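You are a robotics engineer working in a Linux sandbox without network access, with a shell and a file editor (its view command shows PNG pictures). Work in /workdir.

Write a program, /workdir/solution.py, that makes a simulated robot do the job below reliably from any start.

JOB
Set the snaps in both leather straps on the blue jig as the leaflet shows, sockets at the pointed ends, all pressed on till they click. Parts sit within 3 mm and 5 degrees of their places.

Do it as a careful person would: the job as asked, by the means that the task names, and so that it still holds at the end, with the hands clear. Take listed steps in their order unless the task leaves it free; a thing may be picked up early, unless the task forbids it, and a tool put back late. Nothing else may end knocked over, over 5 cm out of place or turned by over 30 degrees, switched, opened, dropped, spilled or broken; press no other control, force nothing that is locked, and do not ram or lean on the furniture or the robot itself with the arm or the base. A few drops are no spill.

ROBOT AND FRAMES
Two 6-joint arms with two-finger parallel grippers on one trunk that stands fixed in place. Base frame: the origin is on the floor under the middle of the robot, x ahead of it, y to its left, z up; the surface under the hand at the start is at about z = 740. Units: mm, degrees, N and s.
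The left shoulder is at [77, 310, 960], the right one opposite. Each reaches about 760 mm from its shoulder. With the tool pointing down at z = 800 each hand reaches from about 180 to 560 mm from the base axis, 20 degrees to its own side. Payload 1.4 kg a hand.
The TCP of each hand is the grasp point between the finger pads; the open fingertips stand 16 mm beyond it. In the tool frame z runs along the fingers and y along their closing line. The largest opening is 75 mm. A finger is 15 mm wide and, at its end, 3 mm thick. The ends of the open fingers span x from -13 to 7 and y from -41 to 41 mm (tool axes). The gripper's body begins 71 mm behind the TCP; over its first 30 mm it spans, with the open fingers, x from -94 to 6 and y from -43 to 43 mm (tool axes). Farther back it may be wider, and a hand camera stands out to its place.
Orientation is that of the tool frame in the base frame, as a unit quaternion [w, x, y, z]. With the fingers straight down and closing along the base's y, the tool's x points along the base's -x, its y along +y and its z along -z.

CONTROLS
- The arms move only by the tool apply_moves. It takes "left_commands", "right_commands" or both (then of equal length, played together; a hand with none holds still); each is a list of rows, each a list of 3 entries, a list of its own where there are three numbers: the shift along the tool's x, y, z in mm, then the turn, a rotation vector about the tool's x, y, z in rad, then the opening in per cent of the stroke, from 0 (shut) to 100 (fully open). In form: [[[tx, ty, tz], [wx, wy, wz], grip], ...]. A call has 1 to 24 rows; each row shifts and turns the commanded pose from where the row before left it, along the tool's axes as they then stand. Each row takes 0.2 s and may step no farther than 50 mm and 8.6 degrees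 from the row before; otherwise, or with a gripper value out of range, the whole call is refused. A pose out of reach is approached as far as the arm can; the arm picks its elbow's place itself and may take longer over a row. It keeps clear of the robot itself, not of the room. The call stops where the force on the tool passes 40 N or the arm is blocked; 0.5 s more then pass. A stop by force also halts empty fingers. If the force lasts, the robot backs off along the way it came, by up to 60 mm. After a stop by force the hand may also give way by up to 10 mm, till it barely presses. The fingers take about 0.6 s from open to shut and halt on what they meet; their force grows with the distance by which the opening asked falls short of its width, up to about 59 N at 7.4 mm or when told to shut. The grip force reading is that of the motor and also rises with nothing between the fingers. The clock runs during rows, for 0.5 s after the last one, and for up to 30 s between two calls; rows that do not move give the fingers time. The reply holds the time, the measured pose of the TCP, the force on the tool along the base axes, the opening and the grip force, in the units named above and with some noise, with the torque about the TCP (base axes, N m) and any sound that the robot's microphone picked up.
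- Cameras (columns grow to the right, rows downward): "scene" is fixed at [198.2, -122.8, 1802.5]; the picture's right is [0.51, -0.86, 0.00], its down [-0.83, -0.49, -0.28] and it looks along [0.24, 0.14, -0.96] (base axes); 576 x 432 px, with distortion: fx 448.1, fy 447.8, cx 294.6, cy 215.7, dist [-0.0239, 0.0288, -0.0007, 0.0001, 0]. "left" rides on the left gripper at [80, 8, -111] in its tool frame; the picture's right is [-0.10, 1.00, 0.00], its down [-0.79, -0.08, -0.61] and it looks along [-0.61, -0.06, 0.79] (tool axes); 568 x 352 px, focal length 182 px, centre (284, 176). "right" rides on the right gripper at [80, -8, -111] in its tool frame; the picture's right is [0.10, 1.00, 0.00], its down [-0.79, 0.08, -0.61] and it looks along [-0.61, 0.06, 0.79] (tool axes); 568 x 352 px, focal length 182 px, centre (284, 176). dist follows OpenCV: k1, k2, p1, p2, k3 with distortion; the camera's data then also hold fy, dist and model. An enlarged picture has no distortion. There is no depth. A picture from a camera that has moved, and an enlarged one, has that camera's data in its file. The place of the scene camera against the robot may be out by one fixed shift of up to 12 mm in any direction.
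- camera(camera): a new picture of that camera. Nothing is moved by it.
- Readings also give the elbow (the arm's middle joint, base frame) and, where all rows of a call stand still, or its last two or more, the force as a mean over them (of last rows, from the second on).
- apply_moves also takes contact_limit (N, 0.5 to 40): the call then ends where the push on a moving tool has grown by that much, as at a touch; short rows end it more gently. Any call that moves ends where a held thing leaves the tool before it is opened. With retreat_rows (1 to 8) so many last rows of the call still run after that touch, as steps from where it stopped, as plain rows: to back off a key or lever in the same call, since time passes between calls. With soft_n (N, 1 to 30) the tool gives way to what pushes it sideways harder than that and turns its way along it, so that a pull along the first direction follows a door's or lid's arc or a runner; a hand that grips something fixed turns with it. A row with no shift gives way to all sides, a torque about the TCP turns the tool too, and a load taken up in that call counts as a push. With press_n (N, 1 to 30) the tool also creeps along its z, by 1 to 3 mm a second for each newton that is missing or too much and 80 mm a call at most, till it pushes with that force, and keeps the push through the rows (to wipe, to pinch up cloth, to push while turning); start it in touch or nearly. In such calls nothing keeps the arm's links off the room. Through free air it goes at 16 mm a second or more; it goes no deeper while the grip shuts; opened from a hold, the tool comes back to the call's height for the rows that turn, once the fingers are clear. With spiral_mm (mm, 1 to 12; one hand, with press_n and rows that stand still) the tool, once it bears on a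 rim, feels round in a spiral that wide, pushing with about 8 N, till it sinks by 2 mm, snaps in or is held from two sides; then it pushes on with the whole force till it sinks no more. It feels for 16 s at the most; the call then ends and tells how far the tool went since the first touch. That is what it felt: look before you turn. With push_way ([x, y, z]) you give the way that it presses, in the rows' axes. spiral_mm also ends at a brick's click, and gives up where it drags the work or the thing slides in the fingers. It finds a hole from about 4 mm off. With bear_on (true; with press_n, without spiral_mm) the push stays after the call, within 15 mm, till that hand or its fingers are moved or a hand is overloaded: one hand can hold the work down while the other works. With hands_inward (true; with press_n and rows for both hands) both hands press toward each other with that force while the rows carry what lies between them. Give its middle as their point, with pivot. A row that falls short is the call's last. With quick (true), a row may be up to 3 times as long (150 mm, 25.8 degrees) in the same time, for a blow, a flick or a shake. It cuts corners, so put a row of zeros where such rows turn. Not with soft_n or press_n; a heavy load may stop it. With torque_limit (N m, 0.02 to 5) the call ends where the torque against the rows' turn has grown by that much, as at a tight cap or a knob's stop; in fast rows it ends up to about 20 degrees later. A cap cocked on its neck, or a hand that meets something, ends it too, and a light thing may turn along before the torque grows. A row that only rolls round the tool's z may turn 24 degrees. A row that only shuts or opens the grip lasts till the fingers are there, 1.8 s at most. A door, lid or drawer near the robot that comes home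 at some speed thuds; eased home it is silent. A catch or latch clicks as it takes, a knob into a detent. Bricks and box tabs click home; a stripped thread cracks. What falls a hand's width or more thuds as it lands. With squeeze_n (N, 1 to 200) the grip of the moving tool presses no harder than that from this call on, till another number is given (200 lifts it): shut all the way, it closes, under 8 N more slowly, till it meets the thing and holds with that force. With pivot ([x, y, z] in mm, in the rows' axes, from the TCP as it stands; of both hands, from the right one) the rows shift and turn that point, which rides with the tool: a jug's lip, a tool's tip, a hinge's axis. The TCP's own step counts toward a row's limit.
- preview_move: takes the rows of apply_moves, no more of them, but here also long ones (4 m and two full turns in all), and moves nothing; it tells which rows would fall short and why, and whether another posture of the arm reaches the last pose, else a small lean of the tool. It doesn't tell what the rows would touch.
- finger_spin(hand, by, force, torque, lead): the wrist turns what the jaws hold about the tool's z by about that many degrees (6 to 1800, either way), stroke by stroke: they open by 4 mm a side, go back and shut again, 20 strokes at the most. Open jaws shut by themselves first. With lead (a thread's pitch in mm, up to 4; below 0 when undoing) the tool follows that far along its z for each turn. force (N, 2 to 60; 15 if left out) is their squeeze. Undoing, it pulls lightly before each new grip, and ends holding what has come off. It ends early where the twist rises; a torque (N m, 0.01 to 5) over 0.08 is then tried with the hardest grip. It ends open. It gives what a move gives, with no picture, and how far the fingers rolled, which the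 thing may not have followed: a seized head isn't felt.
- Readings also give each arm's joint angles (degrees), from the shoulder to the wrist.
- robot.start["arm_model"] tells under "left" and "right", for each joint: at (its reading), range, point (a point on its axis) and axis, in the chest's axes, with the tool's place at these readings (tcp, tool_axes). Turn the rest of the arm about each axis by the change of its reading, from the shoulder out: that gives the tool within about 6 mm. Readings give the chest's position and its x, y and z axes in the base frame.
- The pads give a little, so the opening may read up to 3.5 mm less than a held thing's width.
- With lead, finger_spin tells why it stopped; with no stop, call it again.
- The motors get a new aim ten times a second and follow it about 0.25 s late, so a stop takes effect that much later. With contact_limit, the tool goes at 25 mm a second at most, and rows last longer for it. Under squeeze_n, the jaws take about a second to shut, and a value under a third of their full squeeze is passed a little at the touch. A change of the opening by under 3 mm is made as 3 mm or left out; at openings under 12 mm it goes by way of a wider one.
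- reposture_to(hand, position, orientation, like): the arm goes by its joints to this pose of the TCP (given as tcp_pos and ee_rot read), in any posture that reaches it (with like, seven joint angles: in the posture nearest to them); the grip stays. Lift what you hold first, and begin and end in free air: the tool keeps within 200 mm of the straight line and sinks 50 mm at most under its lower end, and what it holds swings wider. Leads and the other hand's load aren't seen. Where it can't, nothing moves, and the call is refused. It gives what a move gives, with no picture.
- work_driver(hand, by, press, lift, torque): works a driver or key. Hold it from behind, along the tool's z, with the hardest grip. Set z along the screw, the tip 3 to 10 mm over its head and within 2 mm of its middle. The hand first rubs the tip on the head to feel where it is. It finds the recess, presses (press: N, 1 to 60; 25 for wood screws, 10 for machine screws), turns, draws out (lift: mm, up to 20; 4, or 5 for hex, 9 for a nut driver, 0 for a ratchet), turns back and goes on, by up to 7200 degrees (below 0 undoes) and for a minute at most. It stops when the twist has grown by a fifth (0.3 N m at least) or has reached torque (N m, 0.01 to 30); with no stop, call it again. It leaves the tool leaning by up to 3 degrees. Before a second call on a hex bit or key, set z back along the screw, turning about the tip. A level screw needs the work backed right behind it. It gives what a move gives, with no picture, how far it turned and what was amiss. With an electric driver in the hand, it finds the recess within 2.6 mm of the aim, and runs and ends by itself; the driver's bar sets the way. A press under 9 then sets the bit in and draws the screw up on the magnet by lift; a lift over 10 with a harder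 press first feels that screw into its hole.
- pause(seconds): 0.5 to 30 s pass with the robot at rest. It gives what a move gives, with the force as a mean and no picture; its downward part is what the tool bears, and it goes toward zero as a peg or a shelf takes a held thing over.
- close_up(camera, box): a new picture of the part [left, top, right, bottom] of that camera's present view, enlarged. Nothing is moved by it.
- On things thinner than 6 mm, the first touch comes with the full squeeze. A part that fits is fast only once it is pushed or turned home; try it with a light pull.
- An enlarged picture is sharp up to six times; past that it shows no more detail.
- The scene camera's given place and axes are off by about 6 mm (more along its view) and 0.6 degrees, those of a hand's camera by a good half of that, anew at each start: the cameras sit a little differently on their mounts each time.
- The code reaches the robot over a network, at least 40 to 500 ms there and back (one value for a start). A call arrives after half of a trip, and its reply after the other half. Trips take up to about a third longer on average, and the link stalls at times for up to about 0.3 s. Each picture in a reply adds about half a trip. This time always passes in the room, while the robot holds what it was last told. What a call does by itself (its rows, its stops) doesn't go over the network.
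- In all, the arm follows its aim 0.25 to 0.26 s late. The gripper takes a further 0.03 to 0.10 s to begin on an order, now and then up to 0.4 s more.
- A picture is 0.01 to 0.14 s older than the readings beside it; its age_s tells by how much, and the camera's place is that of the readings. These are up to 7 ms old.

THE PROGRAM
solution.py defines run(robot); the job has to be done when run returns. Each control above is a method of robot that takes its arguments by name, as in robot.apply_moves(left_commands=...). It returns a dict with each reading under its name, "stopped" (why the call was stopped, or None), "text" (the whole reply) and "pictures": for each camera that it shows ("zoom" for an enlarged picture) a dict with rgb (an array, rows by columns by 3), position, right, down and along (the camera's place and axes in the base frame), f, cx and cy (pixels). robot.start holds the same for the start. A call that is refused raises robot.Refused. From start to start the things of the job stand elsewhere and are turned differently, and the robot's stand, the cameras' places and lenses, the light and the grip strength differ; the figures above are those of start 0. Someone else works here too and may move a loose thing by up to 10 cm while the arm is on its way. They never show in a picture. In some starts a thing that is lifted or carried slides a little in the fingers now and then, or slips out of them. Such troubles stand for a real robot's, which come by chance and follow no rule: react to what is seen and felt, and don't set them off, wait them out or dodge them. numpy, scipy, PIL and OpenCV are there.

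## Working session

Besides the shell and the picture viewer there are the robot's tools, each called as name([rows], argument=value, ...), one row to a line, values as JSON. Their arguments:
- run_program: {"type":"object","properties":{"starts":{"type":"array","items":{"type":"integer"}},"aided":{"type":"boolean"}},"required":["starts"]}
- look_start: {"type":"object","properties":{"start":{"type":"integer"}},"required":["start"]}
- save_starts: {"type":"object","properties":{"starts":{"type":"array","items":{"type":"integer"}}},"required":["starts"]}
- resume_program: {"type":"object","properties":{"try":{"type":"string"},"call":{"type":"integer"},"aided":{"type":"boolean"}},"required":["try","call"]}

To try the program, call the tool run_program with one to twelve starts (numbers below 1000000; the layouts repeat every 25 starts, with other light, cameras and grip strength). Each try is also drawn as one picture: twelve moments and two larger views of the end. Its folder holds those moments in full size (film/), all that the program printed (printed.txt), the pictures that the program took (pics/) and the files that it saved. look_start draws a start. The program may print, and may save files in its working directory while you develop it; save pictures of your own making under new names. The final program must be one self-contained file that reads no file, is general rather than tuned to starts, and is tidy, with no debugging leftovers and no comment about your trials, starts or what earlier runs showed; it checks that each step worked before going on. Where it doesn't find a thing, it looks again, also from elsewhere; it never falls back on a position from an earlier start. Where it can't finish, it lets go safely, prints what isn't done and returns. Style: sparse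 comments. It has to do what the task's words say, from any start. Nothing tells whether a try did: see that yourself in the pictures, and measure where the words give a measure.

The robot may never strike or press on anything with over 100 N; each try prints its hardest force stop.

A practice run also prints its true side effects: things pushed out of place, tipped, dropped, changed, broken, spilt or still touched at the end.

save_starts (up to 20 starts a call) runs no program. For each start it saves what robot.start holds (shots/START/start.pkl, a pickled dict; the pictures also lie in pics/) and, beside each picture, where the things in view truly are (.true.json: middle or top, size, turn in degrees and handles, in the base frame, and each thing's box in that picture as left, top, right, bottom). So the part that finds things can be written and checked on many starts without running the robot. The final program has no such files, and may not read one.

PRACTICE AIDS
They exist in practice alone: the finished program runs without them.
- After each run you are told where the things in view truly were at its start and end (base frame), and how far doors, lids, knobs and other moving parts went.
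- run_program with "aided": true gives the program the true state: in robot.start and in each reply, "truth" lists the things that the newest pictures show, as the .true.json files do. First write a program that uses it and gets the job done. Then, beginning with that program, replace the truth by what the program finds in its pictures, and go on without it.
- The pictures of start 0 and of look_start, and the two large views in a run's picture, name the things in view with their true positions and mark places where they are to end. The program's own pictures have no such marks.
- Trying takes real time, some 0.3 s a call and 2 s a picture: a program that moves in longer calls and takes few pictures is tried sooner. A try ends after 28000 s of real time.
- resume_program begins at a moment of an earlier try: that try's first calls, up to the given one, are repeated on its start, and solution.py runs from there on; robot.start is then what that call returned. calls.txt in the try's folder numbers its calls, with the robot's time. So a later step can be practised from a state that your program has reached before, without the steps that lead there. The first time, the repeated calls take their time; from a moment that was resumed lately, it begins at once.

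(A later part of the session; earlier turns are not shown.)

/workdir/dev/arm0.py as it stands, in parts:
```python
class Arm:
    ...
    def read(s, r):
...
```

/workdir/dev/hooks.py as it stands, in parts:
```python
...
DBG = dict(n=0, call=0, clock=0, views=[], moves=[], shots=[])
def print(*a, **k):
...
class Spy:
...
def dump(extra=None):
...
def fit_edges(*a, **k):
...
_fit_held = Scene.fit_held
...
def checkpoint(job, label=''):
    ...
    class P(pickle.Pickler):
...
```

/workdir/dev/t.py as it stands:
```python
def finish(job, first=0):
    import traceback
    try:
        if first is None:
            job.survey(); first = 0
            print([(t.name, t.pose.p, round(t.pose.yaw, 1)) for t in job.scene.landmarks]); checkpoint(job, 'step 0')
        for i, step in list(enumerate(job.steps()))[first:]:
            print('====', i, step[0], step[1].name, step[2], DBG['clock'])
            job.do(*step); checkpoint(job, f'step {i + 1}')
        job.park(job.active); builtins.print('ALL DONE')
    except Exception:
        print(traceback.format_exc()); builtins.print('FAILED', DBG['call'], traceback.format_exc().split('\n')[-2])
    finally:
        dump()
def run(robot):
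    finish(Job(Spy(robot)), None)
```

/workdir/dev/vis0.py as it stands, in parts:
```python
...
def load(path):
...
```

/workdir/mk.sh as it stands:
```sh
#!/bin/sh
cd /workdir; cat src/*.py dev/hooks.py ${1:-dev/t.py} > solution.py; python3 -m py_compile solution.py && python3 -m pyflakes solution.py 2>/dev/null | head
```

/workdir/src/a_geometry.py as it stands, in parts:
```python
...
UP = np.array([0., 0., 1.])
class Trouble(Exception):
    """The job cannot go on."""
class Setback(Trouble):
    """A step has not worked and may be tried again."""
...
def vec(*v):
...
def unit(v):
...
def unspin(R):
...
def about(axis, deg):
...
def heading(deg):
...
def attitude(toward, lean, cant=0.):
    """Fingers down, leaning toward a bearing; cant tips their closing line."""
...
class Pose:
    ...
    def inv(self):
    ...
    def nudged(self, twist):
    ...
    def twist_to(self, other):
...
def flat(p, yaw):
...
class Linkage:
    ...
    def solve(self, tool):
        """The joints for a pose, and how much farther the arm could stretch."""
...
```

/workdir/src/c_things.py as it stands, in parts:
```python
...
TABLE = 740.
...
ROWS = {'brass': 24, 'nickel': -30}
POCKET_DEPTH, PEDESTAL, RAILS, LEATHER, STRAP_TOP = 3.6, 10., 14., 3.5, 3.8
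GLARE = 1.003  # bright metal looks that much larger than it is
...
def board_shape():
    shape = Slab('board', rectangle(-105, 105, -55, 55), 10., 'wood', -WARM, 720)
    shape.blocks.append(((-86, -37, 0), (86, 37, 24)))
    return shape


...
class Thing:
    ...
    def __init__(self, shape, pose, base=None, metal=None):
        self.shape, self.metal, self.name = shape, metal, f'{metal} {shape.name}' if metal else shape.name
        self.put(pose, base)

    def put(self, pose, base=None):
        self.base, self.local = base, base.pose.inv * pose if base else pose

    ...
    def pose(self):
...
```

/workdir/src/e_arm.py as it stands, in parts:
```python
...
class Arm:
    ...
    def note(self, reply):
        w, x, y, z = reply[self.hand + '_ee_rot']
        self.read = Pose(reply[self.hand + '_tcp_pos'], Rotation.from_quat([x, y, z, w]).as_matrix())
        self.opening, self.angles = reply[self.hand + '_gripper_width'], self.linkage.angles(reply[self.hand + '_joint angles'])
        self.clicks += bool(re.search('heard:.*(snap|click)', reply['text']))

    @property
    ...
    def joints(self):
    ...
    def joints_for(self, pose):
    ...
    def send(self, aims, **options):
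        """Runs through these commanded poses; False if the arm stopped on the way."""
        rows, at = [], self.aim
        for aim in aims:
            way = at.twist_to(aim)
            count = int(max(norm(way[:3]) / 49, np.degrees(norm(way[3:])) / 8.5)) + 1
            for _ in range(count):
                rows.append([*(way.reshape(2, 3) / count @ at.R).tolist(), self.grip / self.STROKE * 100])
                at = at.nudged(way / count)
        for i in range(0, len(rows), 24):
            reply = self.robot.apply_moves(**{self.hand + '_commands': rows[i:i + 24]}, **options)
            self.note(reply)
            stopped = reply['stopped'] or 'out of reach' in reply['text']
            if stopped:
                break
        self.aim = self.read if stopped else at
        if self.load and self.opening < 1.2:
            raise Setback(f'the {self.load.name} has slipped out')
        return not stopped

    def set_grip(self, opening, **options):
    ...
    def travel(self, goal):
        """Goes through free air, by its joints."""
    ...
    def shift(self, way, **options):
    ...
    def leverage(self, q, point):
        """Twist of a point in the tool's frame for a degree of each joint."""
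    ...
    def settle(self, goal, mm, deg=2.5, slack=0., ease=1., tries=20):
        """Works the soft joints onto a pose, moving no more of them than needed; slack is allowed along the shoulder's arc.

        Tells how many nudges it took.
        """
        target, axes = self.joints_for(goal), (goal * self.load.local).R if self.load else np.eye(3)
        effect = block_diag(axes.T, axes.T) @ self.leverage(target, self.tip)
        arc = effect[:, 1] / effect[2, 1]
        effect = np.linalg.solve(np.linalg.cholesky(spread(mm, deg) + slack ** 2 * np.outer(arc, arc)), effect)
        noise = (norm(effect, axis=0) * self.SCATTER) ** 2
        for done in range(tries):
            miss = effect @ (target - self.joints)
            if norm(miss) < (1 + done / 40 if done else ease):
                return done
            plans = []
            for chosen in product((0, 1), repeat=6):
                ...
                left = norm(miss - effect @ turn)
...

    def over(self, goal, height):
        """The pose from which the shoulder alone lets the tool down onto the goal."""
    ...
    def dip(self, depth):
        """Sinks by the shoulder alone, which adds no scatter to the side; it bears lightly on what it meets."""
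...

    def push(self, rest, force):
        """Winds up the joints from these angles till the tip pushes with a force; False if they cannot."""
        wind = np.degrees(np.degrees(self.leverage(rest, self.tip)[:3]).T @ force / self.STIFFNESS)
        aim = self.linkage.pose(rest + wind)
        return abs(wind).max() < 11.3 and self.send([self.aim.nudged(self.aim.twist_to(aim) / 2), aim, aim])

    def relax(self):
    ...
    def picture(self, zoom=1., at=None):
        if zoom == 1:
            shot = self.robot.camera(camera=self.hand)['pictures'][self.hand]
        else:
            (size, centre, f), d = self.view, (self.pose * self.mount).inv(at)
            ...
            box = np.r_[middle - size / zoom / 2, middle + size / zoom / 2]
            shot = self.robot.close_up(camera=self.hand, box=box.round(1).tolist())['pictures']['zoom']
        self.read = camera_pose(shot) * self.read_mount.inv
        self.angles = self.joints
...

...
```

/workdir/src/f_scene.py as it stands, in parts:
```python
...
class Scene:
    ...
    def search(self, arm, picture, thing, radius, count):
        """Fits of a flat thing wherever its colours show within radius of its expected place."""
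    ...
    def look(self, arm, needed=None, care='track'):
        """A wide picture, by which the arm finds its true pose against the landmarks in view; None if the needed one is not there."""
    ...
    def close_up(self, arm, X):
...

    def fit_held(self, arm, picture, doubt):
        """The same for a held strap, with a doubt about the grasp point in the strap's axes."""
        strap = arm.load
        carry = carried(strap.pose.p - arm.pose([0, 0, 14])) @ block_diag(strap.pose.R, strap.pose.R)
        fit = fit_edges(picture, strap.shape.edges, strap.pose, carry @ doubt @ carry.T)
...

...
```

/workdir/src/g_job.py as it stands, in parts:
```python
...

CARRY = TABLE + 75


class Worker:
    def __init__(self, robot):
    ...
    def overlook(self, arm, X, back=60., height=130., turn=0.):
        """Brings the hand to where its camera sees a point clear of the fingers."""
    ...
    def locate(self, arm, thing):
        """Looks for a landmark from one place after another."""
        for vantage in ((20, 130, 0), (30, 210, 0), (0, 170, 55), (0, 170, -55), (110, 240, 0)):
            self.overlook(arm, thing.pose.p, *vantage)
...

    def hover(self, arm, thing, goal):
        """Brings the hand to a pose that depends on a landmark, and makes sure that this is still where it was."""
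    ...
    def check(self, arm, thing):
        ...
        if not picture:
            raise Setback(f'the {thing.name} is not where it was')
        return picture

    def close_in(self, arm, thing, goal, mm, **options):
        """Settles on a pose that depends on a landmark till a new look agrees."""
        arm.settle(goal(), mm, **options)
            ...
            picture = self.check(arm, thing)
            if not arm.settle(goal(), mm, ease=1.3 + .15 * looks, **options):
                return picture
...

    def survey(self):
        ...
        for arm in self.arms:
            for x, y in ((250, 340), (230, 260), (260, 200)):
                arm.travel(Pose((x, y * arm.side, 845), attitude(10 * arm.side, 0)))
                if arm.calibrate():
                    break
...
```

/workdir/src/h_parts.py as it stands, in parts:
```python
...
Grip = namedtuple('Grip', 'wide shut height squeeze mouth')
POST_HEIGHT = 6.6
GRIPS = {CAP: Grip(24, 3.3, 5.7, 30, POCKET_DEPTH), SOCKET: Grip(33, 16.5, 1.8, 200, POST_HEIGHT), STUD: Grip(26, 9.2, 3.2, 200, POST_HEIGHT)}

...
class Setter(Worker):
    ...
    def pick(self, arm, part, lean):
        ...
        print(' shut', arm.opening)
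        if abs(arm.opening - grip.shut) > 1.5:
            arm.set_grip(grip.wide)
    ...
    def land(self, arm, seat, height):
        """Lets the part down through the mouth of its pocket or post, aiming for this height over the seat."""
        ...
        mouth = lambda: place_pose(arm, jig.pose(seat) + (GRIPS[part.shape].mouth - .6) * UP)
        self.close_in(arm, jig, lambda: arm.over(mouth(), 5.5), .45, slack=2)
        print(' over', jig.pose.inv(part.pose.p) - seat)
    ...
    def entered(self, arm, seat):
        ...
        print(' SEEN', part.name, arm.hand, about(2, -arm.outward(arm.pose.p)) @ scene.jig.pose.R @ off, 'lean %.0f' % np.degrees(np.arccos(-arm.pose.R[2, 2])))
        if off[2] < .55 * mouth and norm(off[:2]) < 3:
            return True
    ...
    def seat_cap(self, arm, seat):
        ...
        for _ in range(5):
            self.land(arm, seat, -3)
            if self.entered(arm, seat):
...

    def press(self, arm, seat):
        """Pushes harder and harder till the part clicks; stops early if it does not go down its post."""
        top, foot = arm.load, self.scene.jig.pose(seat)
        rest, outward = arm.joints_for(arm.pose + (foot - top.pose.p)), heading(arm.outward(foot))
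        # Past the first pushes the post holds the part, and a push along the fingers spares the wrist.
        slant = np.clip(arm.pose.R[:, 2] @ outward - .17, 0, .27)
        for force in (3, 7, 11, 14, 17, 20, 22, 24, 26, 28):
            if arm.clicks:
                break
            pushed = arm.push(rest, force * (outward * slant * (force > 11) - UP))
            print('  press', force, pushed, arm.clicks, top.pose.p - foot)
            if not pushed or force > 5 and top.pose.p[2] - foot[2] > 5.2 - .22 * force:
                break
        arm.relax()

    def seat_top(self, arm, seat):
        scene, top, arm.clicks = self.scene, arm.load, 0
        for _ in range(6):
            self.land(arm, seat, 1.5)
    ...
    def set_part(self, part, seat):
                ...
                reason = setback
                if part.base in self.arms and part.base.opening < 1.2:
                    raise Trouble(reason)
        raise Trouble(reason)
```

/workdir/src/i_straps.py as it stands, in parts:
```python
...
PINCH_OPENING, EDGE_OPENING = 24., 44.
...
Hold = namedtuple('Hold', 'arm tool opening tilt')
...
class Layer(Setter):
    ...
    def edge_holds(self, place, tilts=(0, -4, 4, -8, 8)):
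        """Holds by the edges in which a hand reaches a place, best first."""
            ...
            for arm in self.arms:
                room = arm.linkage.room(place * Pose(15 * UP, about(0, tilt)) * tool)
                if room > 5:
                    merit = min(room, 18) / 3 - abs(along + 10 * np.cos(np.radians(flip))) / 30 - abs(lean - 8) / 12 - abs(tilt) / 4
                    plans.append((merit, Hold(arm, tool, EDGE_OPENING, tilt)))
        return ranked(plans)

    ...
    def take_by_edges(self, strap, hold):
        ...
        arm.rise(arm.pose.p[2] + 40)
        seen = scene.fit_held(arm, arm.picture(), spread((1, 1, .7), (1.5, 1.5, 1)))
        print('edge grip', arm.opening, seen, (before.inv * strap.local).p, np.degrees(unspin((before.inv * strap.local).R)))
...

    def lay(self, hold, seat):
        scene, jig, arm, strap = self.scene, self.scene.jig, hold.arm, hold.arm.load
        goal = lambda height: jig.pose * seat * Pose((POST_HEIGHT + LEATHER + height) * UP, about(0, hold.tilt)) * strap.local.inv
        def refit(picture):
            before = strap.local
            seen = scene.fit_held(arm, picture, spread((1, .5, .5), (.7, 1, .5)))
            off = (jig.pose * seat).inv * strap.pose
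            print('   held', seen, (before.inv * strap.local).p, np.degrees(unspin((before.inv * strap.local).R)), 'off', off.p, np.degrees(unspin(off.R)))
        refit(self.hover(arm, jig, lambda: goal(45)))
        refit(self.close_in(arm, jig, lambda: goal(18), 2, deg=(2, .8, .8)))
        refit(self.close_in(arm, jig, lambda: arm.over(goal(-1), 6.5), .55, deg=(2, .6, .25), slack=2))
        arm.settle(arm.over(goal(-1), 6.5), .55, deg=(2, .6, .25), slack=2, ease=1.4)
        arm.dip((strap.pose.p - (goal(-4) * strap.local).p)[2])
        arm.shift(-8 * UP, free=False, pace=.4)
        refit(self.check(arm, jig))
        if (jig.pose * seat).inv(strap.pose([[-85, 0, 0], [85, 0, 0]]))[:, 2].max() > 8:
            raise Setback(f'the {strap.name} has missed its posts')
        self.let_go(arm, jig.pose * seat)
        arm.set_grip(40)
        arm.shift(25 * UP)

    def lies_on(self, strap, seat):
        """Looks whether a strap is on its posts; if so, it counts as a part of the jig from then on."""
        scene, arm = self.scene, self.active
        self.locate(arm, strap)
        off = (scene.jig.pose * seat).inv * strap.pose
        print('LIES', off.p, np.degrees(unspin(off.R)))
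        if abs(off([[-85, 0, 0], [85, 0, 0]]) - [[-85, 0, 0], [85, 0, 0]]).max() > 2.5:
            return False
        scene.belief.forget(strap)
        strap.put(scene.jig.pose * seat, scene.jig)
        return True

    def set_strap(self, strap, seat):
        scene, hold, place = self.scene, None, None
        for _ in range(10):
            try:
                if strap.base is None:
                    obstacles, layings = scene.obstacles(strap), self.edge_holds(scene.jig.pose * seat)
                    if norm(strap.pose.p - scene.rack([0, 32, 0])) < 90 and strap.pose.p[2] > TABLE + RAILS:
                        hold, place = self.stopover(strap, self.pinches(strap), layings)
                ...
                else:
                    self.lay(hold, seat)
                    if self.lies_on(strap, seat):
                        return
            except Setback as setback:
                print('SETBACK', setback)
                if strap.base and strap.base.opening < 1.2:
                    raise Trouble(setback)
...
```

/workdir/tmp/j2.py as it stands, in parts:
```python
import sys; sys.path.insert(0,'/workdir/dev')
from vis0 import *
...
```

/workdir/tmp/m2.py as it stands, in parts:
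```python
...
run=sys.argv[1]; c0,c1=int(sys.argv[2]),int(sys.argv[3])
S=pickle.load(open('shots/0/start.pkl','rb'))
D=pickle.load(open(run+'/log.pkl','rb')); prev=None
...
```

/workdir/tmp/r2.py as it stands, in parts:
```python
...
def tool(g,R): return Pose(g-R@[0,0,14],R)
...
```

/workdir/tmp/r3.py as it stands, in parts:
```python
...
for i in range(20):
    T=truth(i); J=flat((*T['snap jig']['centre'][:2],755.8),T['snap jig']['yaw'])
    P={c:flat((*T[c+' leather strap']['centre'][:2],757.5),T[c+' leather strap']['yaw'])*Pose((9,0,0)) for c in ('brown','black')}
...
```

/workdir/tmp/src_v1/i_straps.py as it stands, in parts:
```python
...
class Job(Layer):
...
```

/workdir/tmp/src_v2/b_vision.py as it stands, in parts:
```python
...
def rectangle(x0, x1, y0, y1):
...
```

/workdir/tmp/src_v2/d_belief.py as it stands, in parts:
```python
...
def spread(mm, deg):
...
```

```bash
cd /workdir && cp -r src tmp/src_v3 && python3 - <<'E'
import re
def sub(f,a,b,n=1):
    s=open(f).read(); assert s.count(a)>=1,(f,a); open(f,'w').write(s.replace(a,b) if n==0 else s.replace(a,b,n))
c='src/c_things.py'
sub(c,"3.6, 10., 14., 3.5, 3.8","3.6, 8., 14., 3.5, 3.8")
sub(c,"rectangle(-105, 105, -55, 55), 10., 'wood'","rectangle(-105, 105, -55, 55), 12., 'wood'")
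sub(c,"(86, 37, 24)","(86, 37, 22)")
e='src/e_arm.py'
sub(e,"""        self.clicks += bool(re.search('heard:.*(snap|click)', reply['text']))
""","""        self.listen(reply)

    def listen(self, reply):
        self.clicks += bool(re.search('heard:.*(snap|click)', reply['text']))
""")
sub(e,"""        if self.load and self.opening < 1.2:
            raise Setback(f'the {self.load.name} has slipped out')
""","""        if self.load and (self.opening < 1.2 or 'left the tool' in str(stopped)):
            lost, self.load = self.load, None
            lost.put(lost.pose)
            lost.astray = True
            raise Setback(f'the {lost.name} has slipped out')
""")
sub(e,"(1 + done / 40 if done else ease)","(1 + done / 15 if done else ease)")
sub(e,"""    def push(self, rest, force):
        \"\"\"Winds up the joints from these angles till the tip pushes with a force; False if they cannot.\"\"\"
        wind = np.degrees(np.degrees(self.leverage(rest, self.tip)[:3]).T @ force / self.STIFFNESS)
        aim = self.linkage.pose(rest + wind)
        return abs(wind).max() < 11.3 and self.send([self.aim.nudged(self.aim.twist_to(aim) / 2), aim, aim])
""","""    def push(self, rest, way, forces):
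        \"\"\"Winds up the joints from these angles so that the tip pushes one way with one force after another.\"\"\"
        wind = np.degrees(np.degrees(self.leverage(rest, self.tip)[:3]).T @ way / self.STIFFNESS)
        self.send([self.linkage.pose(rest + wind * force) for force in forces])
""")
sub(e,"""            shot = self.robot.camera(camera=self.hand)['pictures'][self.hand]
""","""            reply = self.robot.camera(camera=self.hand)
""")
sub(e,"""            shot = self.robot.close_up(camera=self.hand, box=box.round(1).tolist())['pictures']['zoom']
""","""            reply = self.robot.close_up(camera=self.hand, box=box.round(1).tolist())
        self.listen(reply)
        shot = reply['pictures'][self.hand if zoom == 1 else 'zoom']
""")
sub(c,"        self.put(pose, base)\n\n    def put(self, pose, base=None):\n        self.base, self.local = base, base.pose.inv * pose if base else pose","        self.put(pose, base)\n\n    def put(self, pose, base=None):\n        self.base, self.local, self.astray = base, base.pose.inv * pose if base else pose, False")
g='src/g_job.py'
sub(g,"""            for x, y in ((250, 340), (230, 260), (260, 200)):
                arm.travel(Pose((x, y * arm.side, 845), attitude(10 * arm.side, 0)))
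""","""            for x, y, z, lean in ((250, 340, 900, -10), (250, 340, 845, 0), (230, 260, 870, 8), (240, 300, 940, -20), (260, 200, 830, -8)):
                arm.travel(Pose((x, y * arm.side, z), attitude(10 * arm.side, lean)))
""")
sub(g,"""            raise Setback(f'the {thing.name} is not where it was')
        return picture
""","""            raise Setback(f'the {thing.name} is not where it was')
        if arm.load and isinstance(arm.load.shape, Slab):
            self.scene.fit_held(arm, picture)
        return picture
""")
sub(g,"ease=1.3 + .15 * looks","ease=1.4 + .3 * looks")
f='src/f_scene.py'
sub(f,"""    def fit_held(self, arm, picture, doubt):
        \"\"\"The same for a held strap, with a doubt about the grasp point in the strap's axes.\"\"\"
        strap = arm.load
""","""    def fit_held(self, arm, picture):
        \"\"\"Brings a strap's place in the fingers up to date.\"\"\"
        strap, doubt = arm.load, spread((1.5, .6, .6), (1, 1.2, .6))
""")
h='src/h_parts.py'
sub(h,"Grip(24, 3.3, 5.7, 30,","Grip(24, 3.3, 6.2, 30,")
sub(h,"Grip(33, 16.5, 1.8,","Grip(33, 17, 2.2,")
sub(h,"Grip(26, 9.2, 3.2,","Grip(26, 9.5, 3.6,")
sub(h,"if abs(arm.opening - grip.shut) > 1.5:","if abs(arm.opening - grip.shut) > 2:")
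sub(h,"arm.over(mouth(), 5.5), .45, slack=2)","arm.over(mouth(), 5.5), .5, slack=2)")
sub(h,"if off[2] < .55 * mouth and norm(off[:2]) < 3:","if off[2] < .55 * mouth and norm(off[:2]) < 3 or off[2] < mouth - .4 and norm(off[:2]) < 1.1:")
sub(h,"self.land(arm, seat, -3)","self.land(arm, seat, -5)")
s=open(h).read()
a=s.index("    def press(self"); b=s.index("    def seat_top")
s=s[:a]+'''    def press(self, arm, seat):
        """Pushes harder and harder till the part clicks; stops early if it does not go down its post."""
        top, foot = arm.load, self.scene.jig.pose(seat)
        rest, outward = arm.joints_for(arm.pose + (foot - top.pose.p)), heading(arm.outward(foot))
        for force in (3, 7, 11):
            arm.push(rest, -UP, (force - 2, force, force))
            print('  press', force, arm.clicks, top.pose.p - foot)
            if force > 5 and top.pose.p[2] - foot[2] > 5.2 - .22 * force:
                return arm.relax()
        # The post now holds the part, and a push along the fingers spares the wrist.
        way = outward * np.clip(arm.pose.R[:, 2] @ outward - .17, 0, .27) - UP
        for force in (18, 24, 29, 33):
            if not arm.clicks:
                arm.push(rest, way, 8 + (force - 8) * vec(.3, .6, .85, 1, 1, 1, 1, .6, .3, 0))
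                print('  press', force, arm.clicks, top.pose.p - foot)
        arm.relax()

'''+s[b:]
s=s.replace("""                if part.base in self.arms and part.base.opening < 1.2:
                    raise Trouble(reason)
""","""                if part.astray:
                    raise Trouble(reason)
""")
open(h,'w').write(s)
i='src/i_straps.py'
sub(i,"""                room = arm.linkage.room(place * Pose(15 * UP, about(0, tilt)) * tool)
                if room > 5:
                    merit = min(room, 18) / 3 - abs(along + 10 * np.cos(np.radians(flip))) / 30 - abs(lean - 8) / 12 - abs(tilt) / 4
                    plans.append((merit, Hold(arm, tool, EDGE_OPENING, tilt)))
""","""                pose = place * Pose(15 * UP, about(0, tilt)) * tool
                room, stretch = arm.linkage.room(pose), arm.linkage.solve(pose)[1]
                if room > 5:
                    cost = abs(along + 10 * np.cos(np.radians(flip))) / 30 + abs(lean - 8) / 12 + abs(tilt) / 4
                    plans.append((min(room, 15) / 3 + min(stretch, 50) / 9 - cost, Hold(arm, tool, EDGE_OPENING, tilt)))
""")
sub(i,"seen = scene.fit_held(arm, arm.picture(), spread((1, 1, .7), (1.5, 1.5, 1)))","seen = scene.fit_held(arm, arm.picture())")
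s=open(i).read()
a=s.index("    def lay(self"); b=s.index("    def set_strap")
s=s[:a]+'''    def lay(self, hold, seat):
        scene, jig, arm, strap = self.scene, self.scene.jig, hold.arm, hold.arm.load
        goal = lambda height: jig.pose * seat * Pose((POST_HEIGHT + LEATHER + height) * UP, about(0, hold.tilt)) * strap.local.inv
        ends = lambda: (jig.pose * seat).inv(strap.pose([[-85, 0, 0], [85, 0, 0]]))
        scene.fit_held(arm, self.hover(arm, jig, lambda: goal(45)))
        self.close_in(arm, jig, lambda: goal(18), 2.5, deg=(2, 1, 1))
        for _ in range(6):
            self.close_in(arm, jig, lambda: arm.over(goal(0), 6), .65, deg=(2, .7, .4), slack=2)
            print(' strap over', ends().ravel())
            arm.dip(ends()[:, 2].mean() - 4)
            arm.shift(-6 * UP, free=False, pace=.4)
            self.check(arm, jig)
            print(' STRAP down', ends().ravel())
            if ends()[:, 2].max() < 7.5:
                break
            arm.shift((16 - ends()[:, 2].min()) * UP)
        else:
            raise Setback(f'the {strap.name} misses its posts')
        arm.load = None
        strap.put(jig.pose * seat, jig)
        arm.set_grip(40)
        arm.shift(25 * UP)
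        if not self.lies_on(arm, strap):
            strap.put(strap.pose)
            strap.astray = True
            raise Setback(f'the {strap.name} does not lie on its posts')

    def lies_on(self, arm, strap):
        scene, ends = self.scene, vec([-85, 0, 0], [85, 0, 0])
        picture = scene.look(arm, scene.jig)
        for vantage in (*VANTAGES[:4], None):
            if picture:
                fit = fit_edges(picture, strap.shape.edges, strap.pose, spread((3, 3, .3), (.1, .1, 1)))
                print('LIES', fit.share, fit.bulk, ((strap.pose.inv * fit.pose)(ends) - ends).ravel())
                if fit.bulk > .6 and norm(fit.pose(ends) - strap.pose(ends), axis=1).max() < 3:
                    return True
            if vantage:
                self.overlook(arm, strap.pose.p, *vantage)
                picture = scene.look(arm, scene.jig)
        return False

'''+s[b:]
s=s.replace("""                    self.lay(hold, seat)
                    if self.lies_on(strap, seat):
                        return
""","""                    return self.lay(hold, seat)
""").replace("if strap.base and strap.base.opening < 1.2:","if strap.astray:")
open(i,'w').write(s)
sub(g,"CARRY = TABLE + 75\n","CARRY = TABLE + 75\n# Places to look from: back from a thing, above it, and the hand's turn.\nVANTAGES = (20, 130, 0), (30, 210, 0), (0, 170, 55), (0, 170, -55), (110, 240, 0)\n")
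sub(g,"for vantage in ((20, 130, 0), (30, 210, 0), (0, 170, 55), (0, 170, -55), (110, 240, 0)):","for vantage in VANTAGES:")
d='dev/hooks.py'
sub(d,"def fit_held(self, arm, picture, doubt):\n    ok = _fit_held(self, arm, picture, doubt); s = arm.load","def fit_held(self, arm, picture):\n    b = arm.load.local; ok = _fit_held(self, arm, picture); s = arm.load\n    print('   held', ok, (b.inv * s.local).p, np.degrees(unspin((b.inv * s.local).R)))")
sub(d,"""        print(traceback.format_exc()); builtins.print('FAILED', DBG['call'], traceback.format_exc().split('\\n')[-2])
""","""        print(traceback.format_exc()); builtins.print('FAILED', DBG['call'], traceback.format_exc().split('\\n')[-2])
        checkpoint(job, 'failed'); arm = job.active or job.arms[0]
        arm.robot.pause(seconds=2)
        for c in (arm.hand, 'scene'):
            for t in arm.robot.camera(camera=c).get('truth', []): print('TRUTH', c, t['name'], t['centre'], t['yaw'], t['tilt'])
""")
E
cat > tmp/x.py <<'E'
import sys; sys.path.insert(0,'/workdir/dev')
exec(open('/workdir/dev/lib.py').read())
class R: pass
S=pickle.load(open('shots/0/start.pkl','rb')); r=R(); r.start=S
job=Job(r)
for x, y, z, lean in ((250, 340, 900, -10), (250, 340, 845, 0), (230, 260, 870, 8), (240, 300, 940, -20), (260, 200, 830, -8)):
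    a=job.arms[0]; P=Pose((x,y,z),attitude(10,lean)); cam=P*a.mount; d=unit(P([5,0,15])-cam.p)
    print(a.linkage.room(P),a.linkage.joints(P),cam.p+d*(740-cam.p[2])/d[2])
for k in range(20):
    T=json.load(open(glob.glob(f'shots/{k}/pics/*scene*.true.json')[0])); T=T if isinstance(T,list) else T['things']
    j=[t for t in T if t['name']=='snap jig'][0]; jig=flat((*j['centre'][:2],755.8),j['yaw'])
    out=[]
    for y in ROWS.values():
        place=jig*Pose((0,y,3.8)); h=job.edge_holds(place)[0]; P=place*Pose(15*UP,about(0,h.tilt))*h.tool
        out.append(f"{h.arm.hand[0]} along {h.tool.p[0]:.0f} lean {np.degrees(np.arccos(-h.tool.R[2,2])):.0f} tilt {h.tilt} room {h.arm.linkage.room(P):.0f} str {h.arm.linkage.solve(P)[1]:.0f}")
    print(k,j['centre'][:2],j['yaw'],out)
E
python3 tmp/x.py
```

```text
20.660593826581618 [ 11.38   5.48 106.38  78.14   0.24   1.36] [298.44 339.72 740.  ]
33.2825795944084 [ 11.54   1.65 121.72  56.64   0.     1.54] [298.7  342.68 740.  ]
26.62920270881409 [-10.84 -14.69 128.37  58.84   2.84 -20.66] [318.87 267.39 740.  ]
5.083287592075408 [ 3.53  8.78 97.39 93.72 -2.21 -6.08] [267.05 293.99 740.  ]
39.10727116172646 [-18.39  15.08 112.27  59.69  -3.79 -28.16] [285.09 199.78 740.  ]
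0 [451.0, 12.0] 4.0 ['l along -17 lean 10 tilt 0 room 39 str 69', 'r along -17 lean 10 tilt 0 room 37 str 57']
1 [561.0, 0.0] -90.0 ['r along 68 lean 35 tilt 8 room 26 str 26', 'l along -24 lean 35 tilt 4 room 48 str 48']
2 [419.0, 74.0] -172.0 ['l along 12 lean 10 tilt 0 room 43 str 95', 'l along 12 lean 10 tilt 0 room 49 str 130']
3 [439.0, 5.0] -17.0 ['l along -17 lean 10 tilt 0 room 40 str 70', 'l along -17 lean 10 tilt 0 room 36 str 50']
4 [425.0, 28.0] 11.0 ['l along -17 lean 10 tilt 0 room 43 str 100', 'l along -17 lean 10 tilt 0 room 35 str 60']
5 [511.0, -50.0] -90.0 ['r along 18 lean 30 tilt 4 room 43 str 50', 'r along 13 lean 15 tilt 0 room 35 str 55']
6 [489.0, -41.0] -5.0 ['r along -20 lean 20 tilt 0 room 44 str 59', 'r along -17 lean 10 tilt 0 room 36 str 57']
7 [511.0, 50.0] -90.0 ['l along -23 lean 30 tilt 4 room 43 str 52', 'l along -18 lean 15 tilt 0 room 35 str 57']
8 [446.0, -71.0] -6.0 ['r along -17 lean 10 tilt 0 room 40 str 76', 'r along -17 lean 10 tilt 0 room 46 str 108']
9 [511.0, 50.0] -90.0 ['l along -23 lean 30 tilt 4 room 43 str 52', 'l along -18 lean 15 tilt 0 room 35 str 57']
10 [448.0, -85.0] 179.0 ['r along 12 lean 10 tilt 0 room 46 str 104', 'r along 12 lean 10 tilt 0 room 41 str 77']
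11 [477.0, -14.0] 104.0 ['r along -17 lean 10 tilt 0 room 30 str 50', 'l along 18 lean 30 tilt 0 room 52 str 61']
12 [481.0, -153.0] 87.0 ['r along -17 lean 10 tilt 0 room 42 str 109', 'r along -17 lean 10 tilt 0 room 32 str 59']
13 [437.0, -40.0] -128.0 ['r along 12 lean 10 tilt 0 room 41 str 72', 'r along 12 lean 10 tilt 0 room 44 str 88']
14 [424.0, 2.0] 178.0 ['l along 12 lean 10 tilt 0 room 34 str 51', 'l along 12 lean 10 tilt 0 room 42 str 83']
15 [422.0, 26.0] -177.0 ['l along 12 lean 10 tilt 0 room 37 str 66', 'l along 12 lean 10 tilt 0 room 44 str 100']
16 [499.0, -37.0] 7.0 ['r along -20 lean 20 tilt 0 room 47 str 60', 'r along -18 lean 15 tilt 0 room 44 str 63']
17 [416.0, 37.0] 21.0 ['l along -17 lean 10 tilt 0 room 44 str 113', 'l along -17 lean 10 tilt 0 room 35 str 67']
18 [511.0, -50.0] -90.0 ['r along 18 lean 30 tilt 4 room 43 str 50', 'r along 13 lean 15 tilt 0 room 35 str 55']
19 [484.0, -131.0] 47.0 ['r along -17 lean 10 tilt 0 room 45 str 95', 'r along -17 lean 10 tilt 0 room 40 str 71']Traceback (most recent call last):
  File "<stdin>", line 165, in <module>
  File "<stdin>", line 3, in sub
AssertionError: ('dev/hooks.py', "        print(traceback.format_exc()); builtins.print('FAILED', DBG['call'], traceback.format_exc().split('\\n')[-2])\n")
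```

```bash
cd /workdir && python3 - <<'E'
s=open('dev/hooks.py').read()
a=s.index("    finally:\n        dump()")
s=s[:a]+"""        checkpoint(job, 'failed'); arm = job.active or job.arms[0]
        arm.robot.pause(seconds=2)
        for c in (arm.hand, 'scene'):
            for t in arm.robot.camera(camera=c).get('truth') or []: print('TRUTH', c, t['name'], t['centre'], t['yaw'], t.get('tilt'))
"""+s[a:]
open('dev/hooks.py','w').write(s)
E
sed -i 's/(240, 300, 940, -20), (260, 200, 830, -8)/(260, 200, 830, -8), (240, 300, 930, -14)/' src/g_job.py; ./mk.sh; grep -n "fit_held" -A3 dev/hooks.py | head
```

```text
71:_fit_held = Scene.fit_held
72:def fit_held(self, arm, picture):
73:    b = arm.load.local; ok = _fit_held(self, arm, picture); s = arm.load
74-    print('   held', ok, (b.inv * s.local).p, np.degrees(unspin((b.inv * s.local).R)))
75-    DBG['views'].append(dict(call=DBG['call'], hand=arm.hand, thing=s.name, held=True, rel=(s.local.p, s.local.R), mount=(arm.mount.p, arm.mount.R), w=arm.opening, care='held'))
76-    _overlay(picture, picture.project(s.pose, s.shape.edges)[1], f"held {DBG['call']} %.2f/%.2f" % DBG['fits'][-1])
--
78:Scene.fit_held = fit_held
79-def _named():
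80-    d = {k: v for k, v in globals().items() if isinstance(v, (Slab, Turned)) or isinstance(v, type) and v.__module__ == Pose.__module__}
Traceback (most recent call last):
  File "<stdin>", line 2, in <module>
ValueError: substring not found
```

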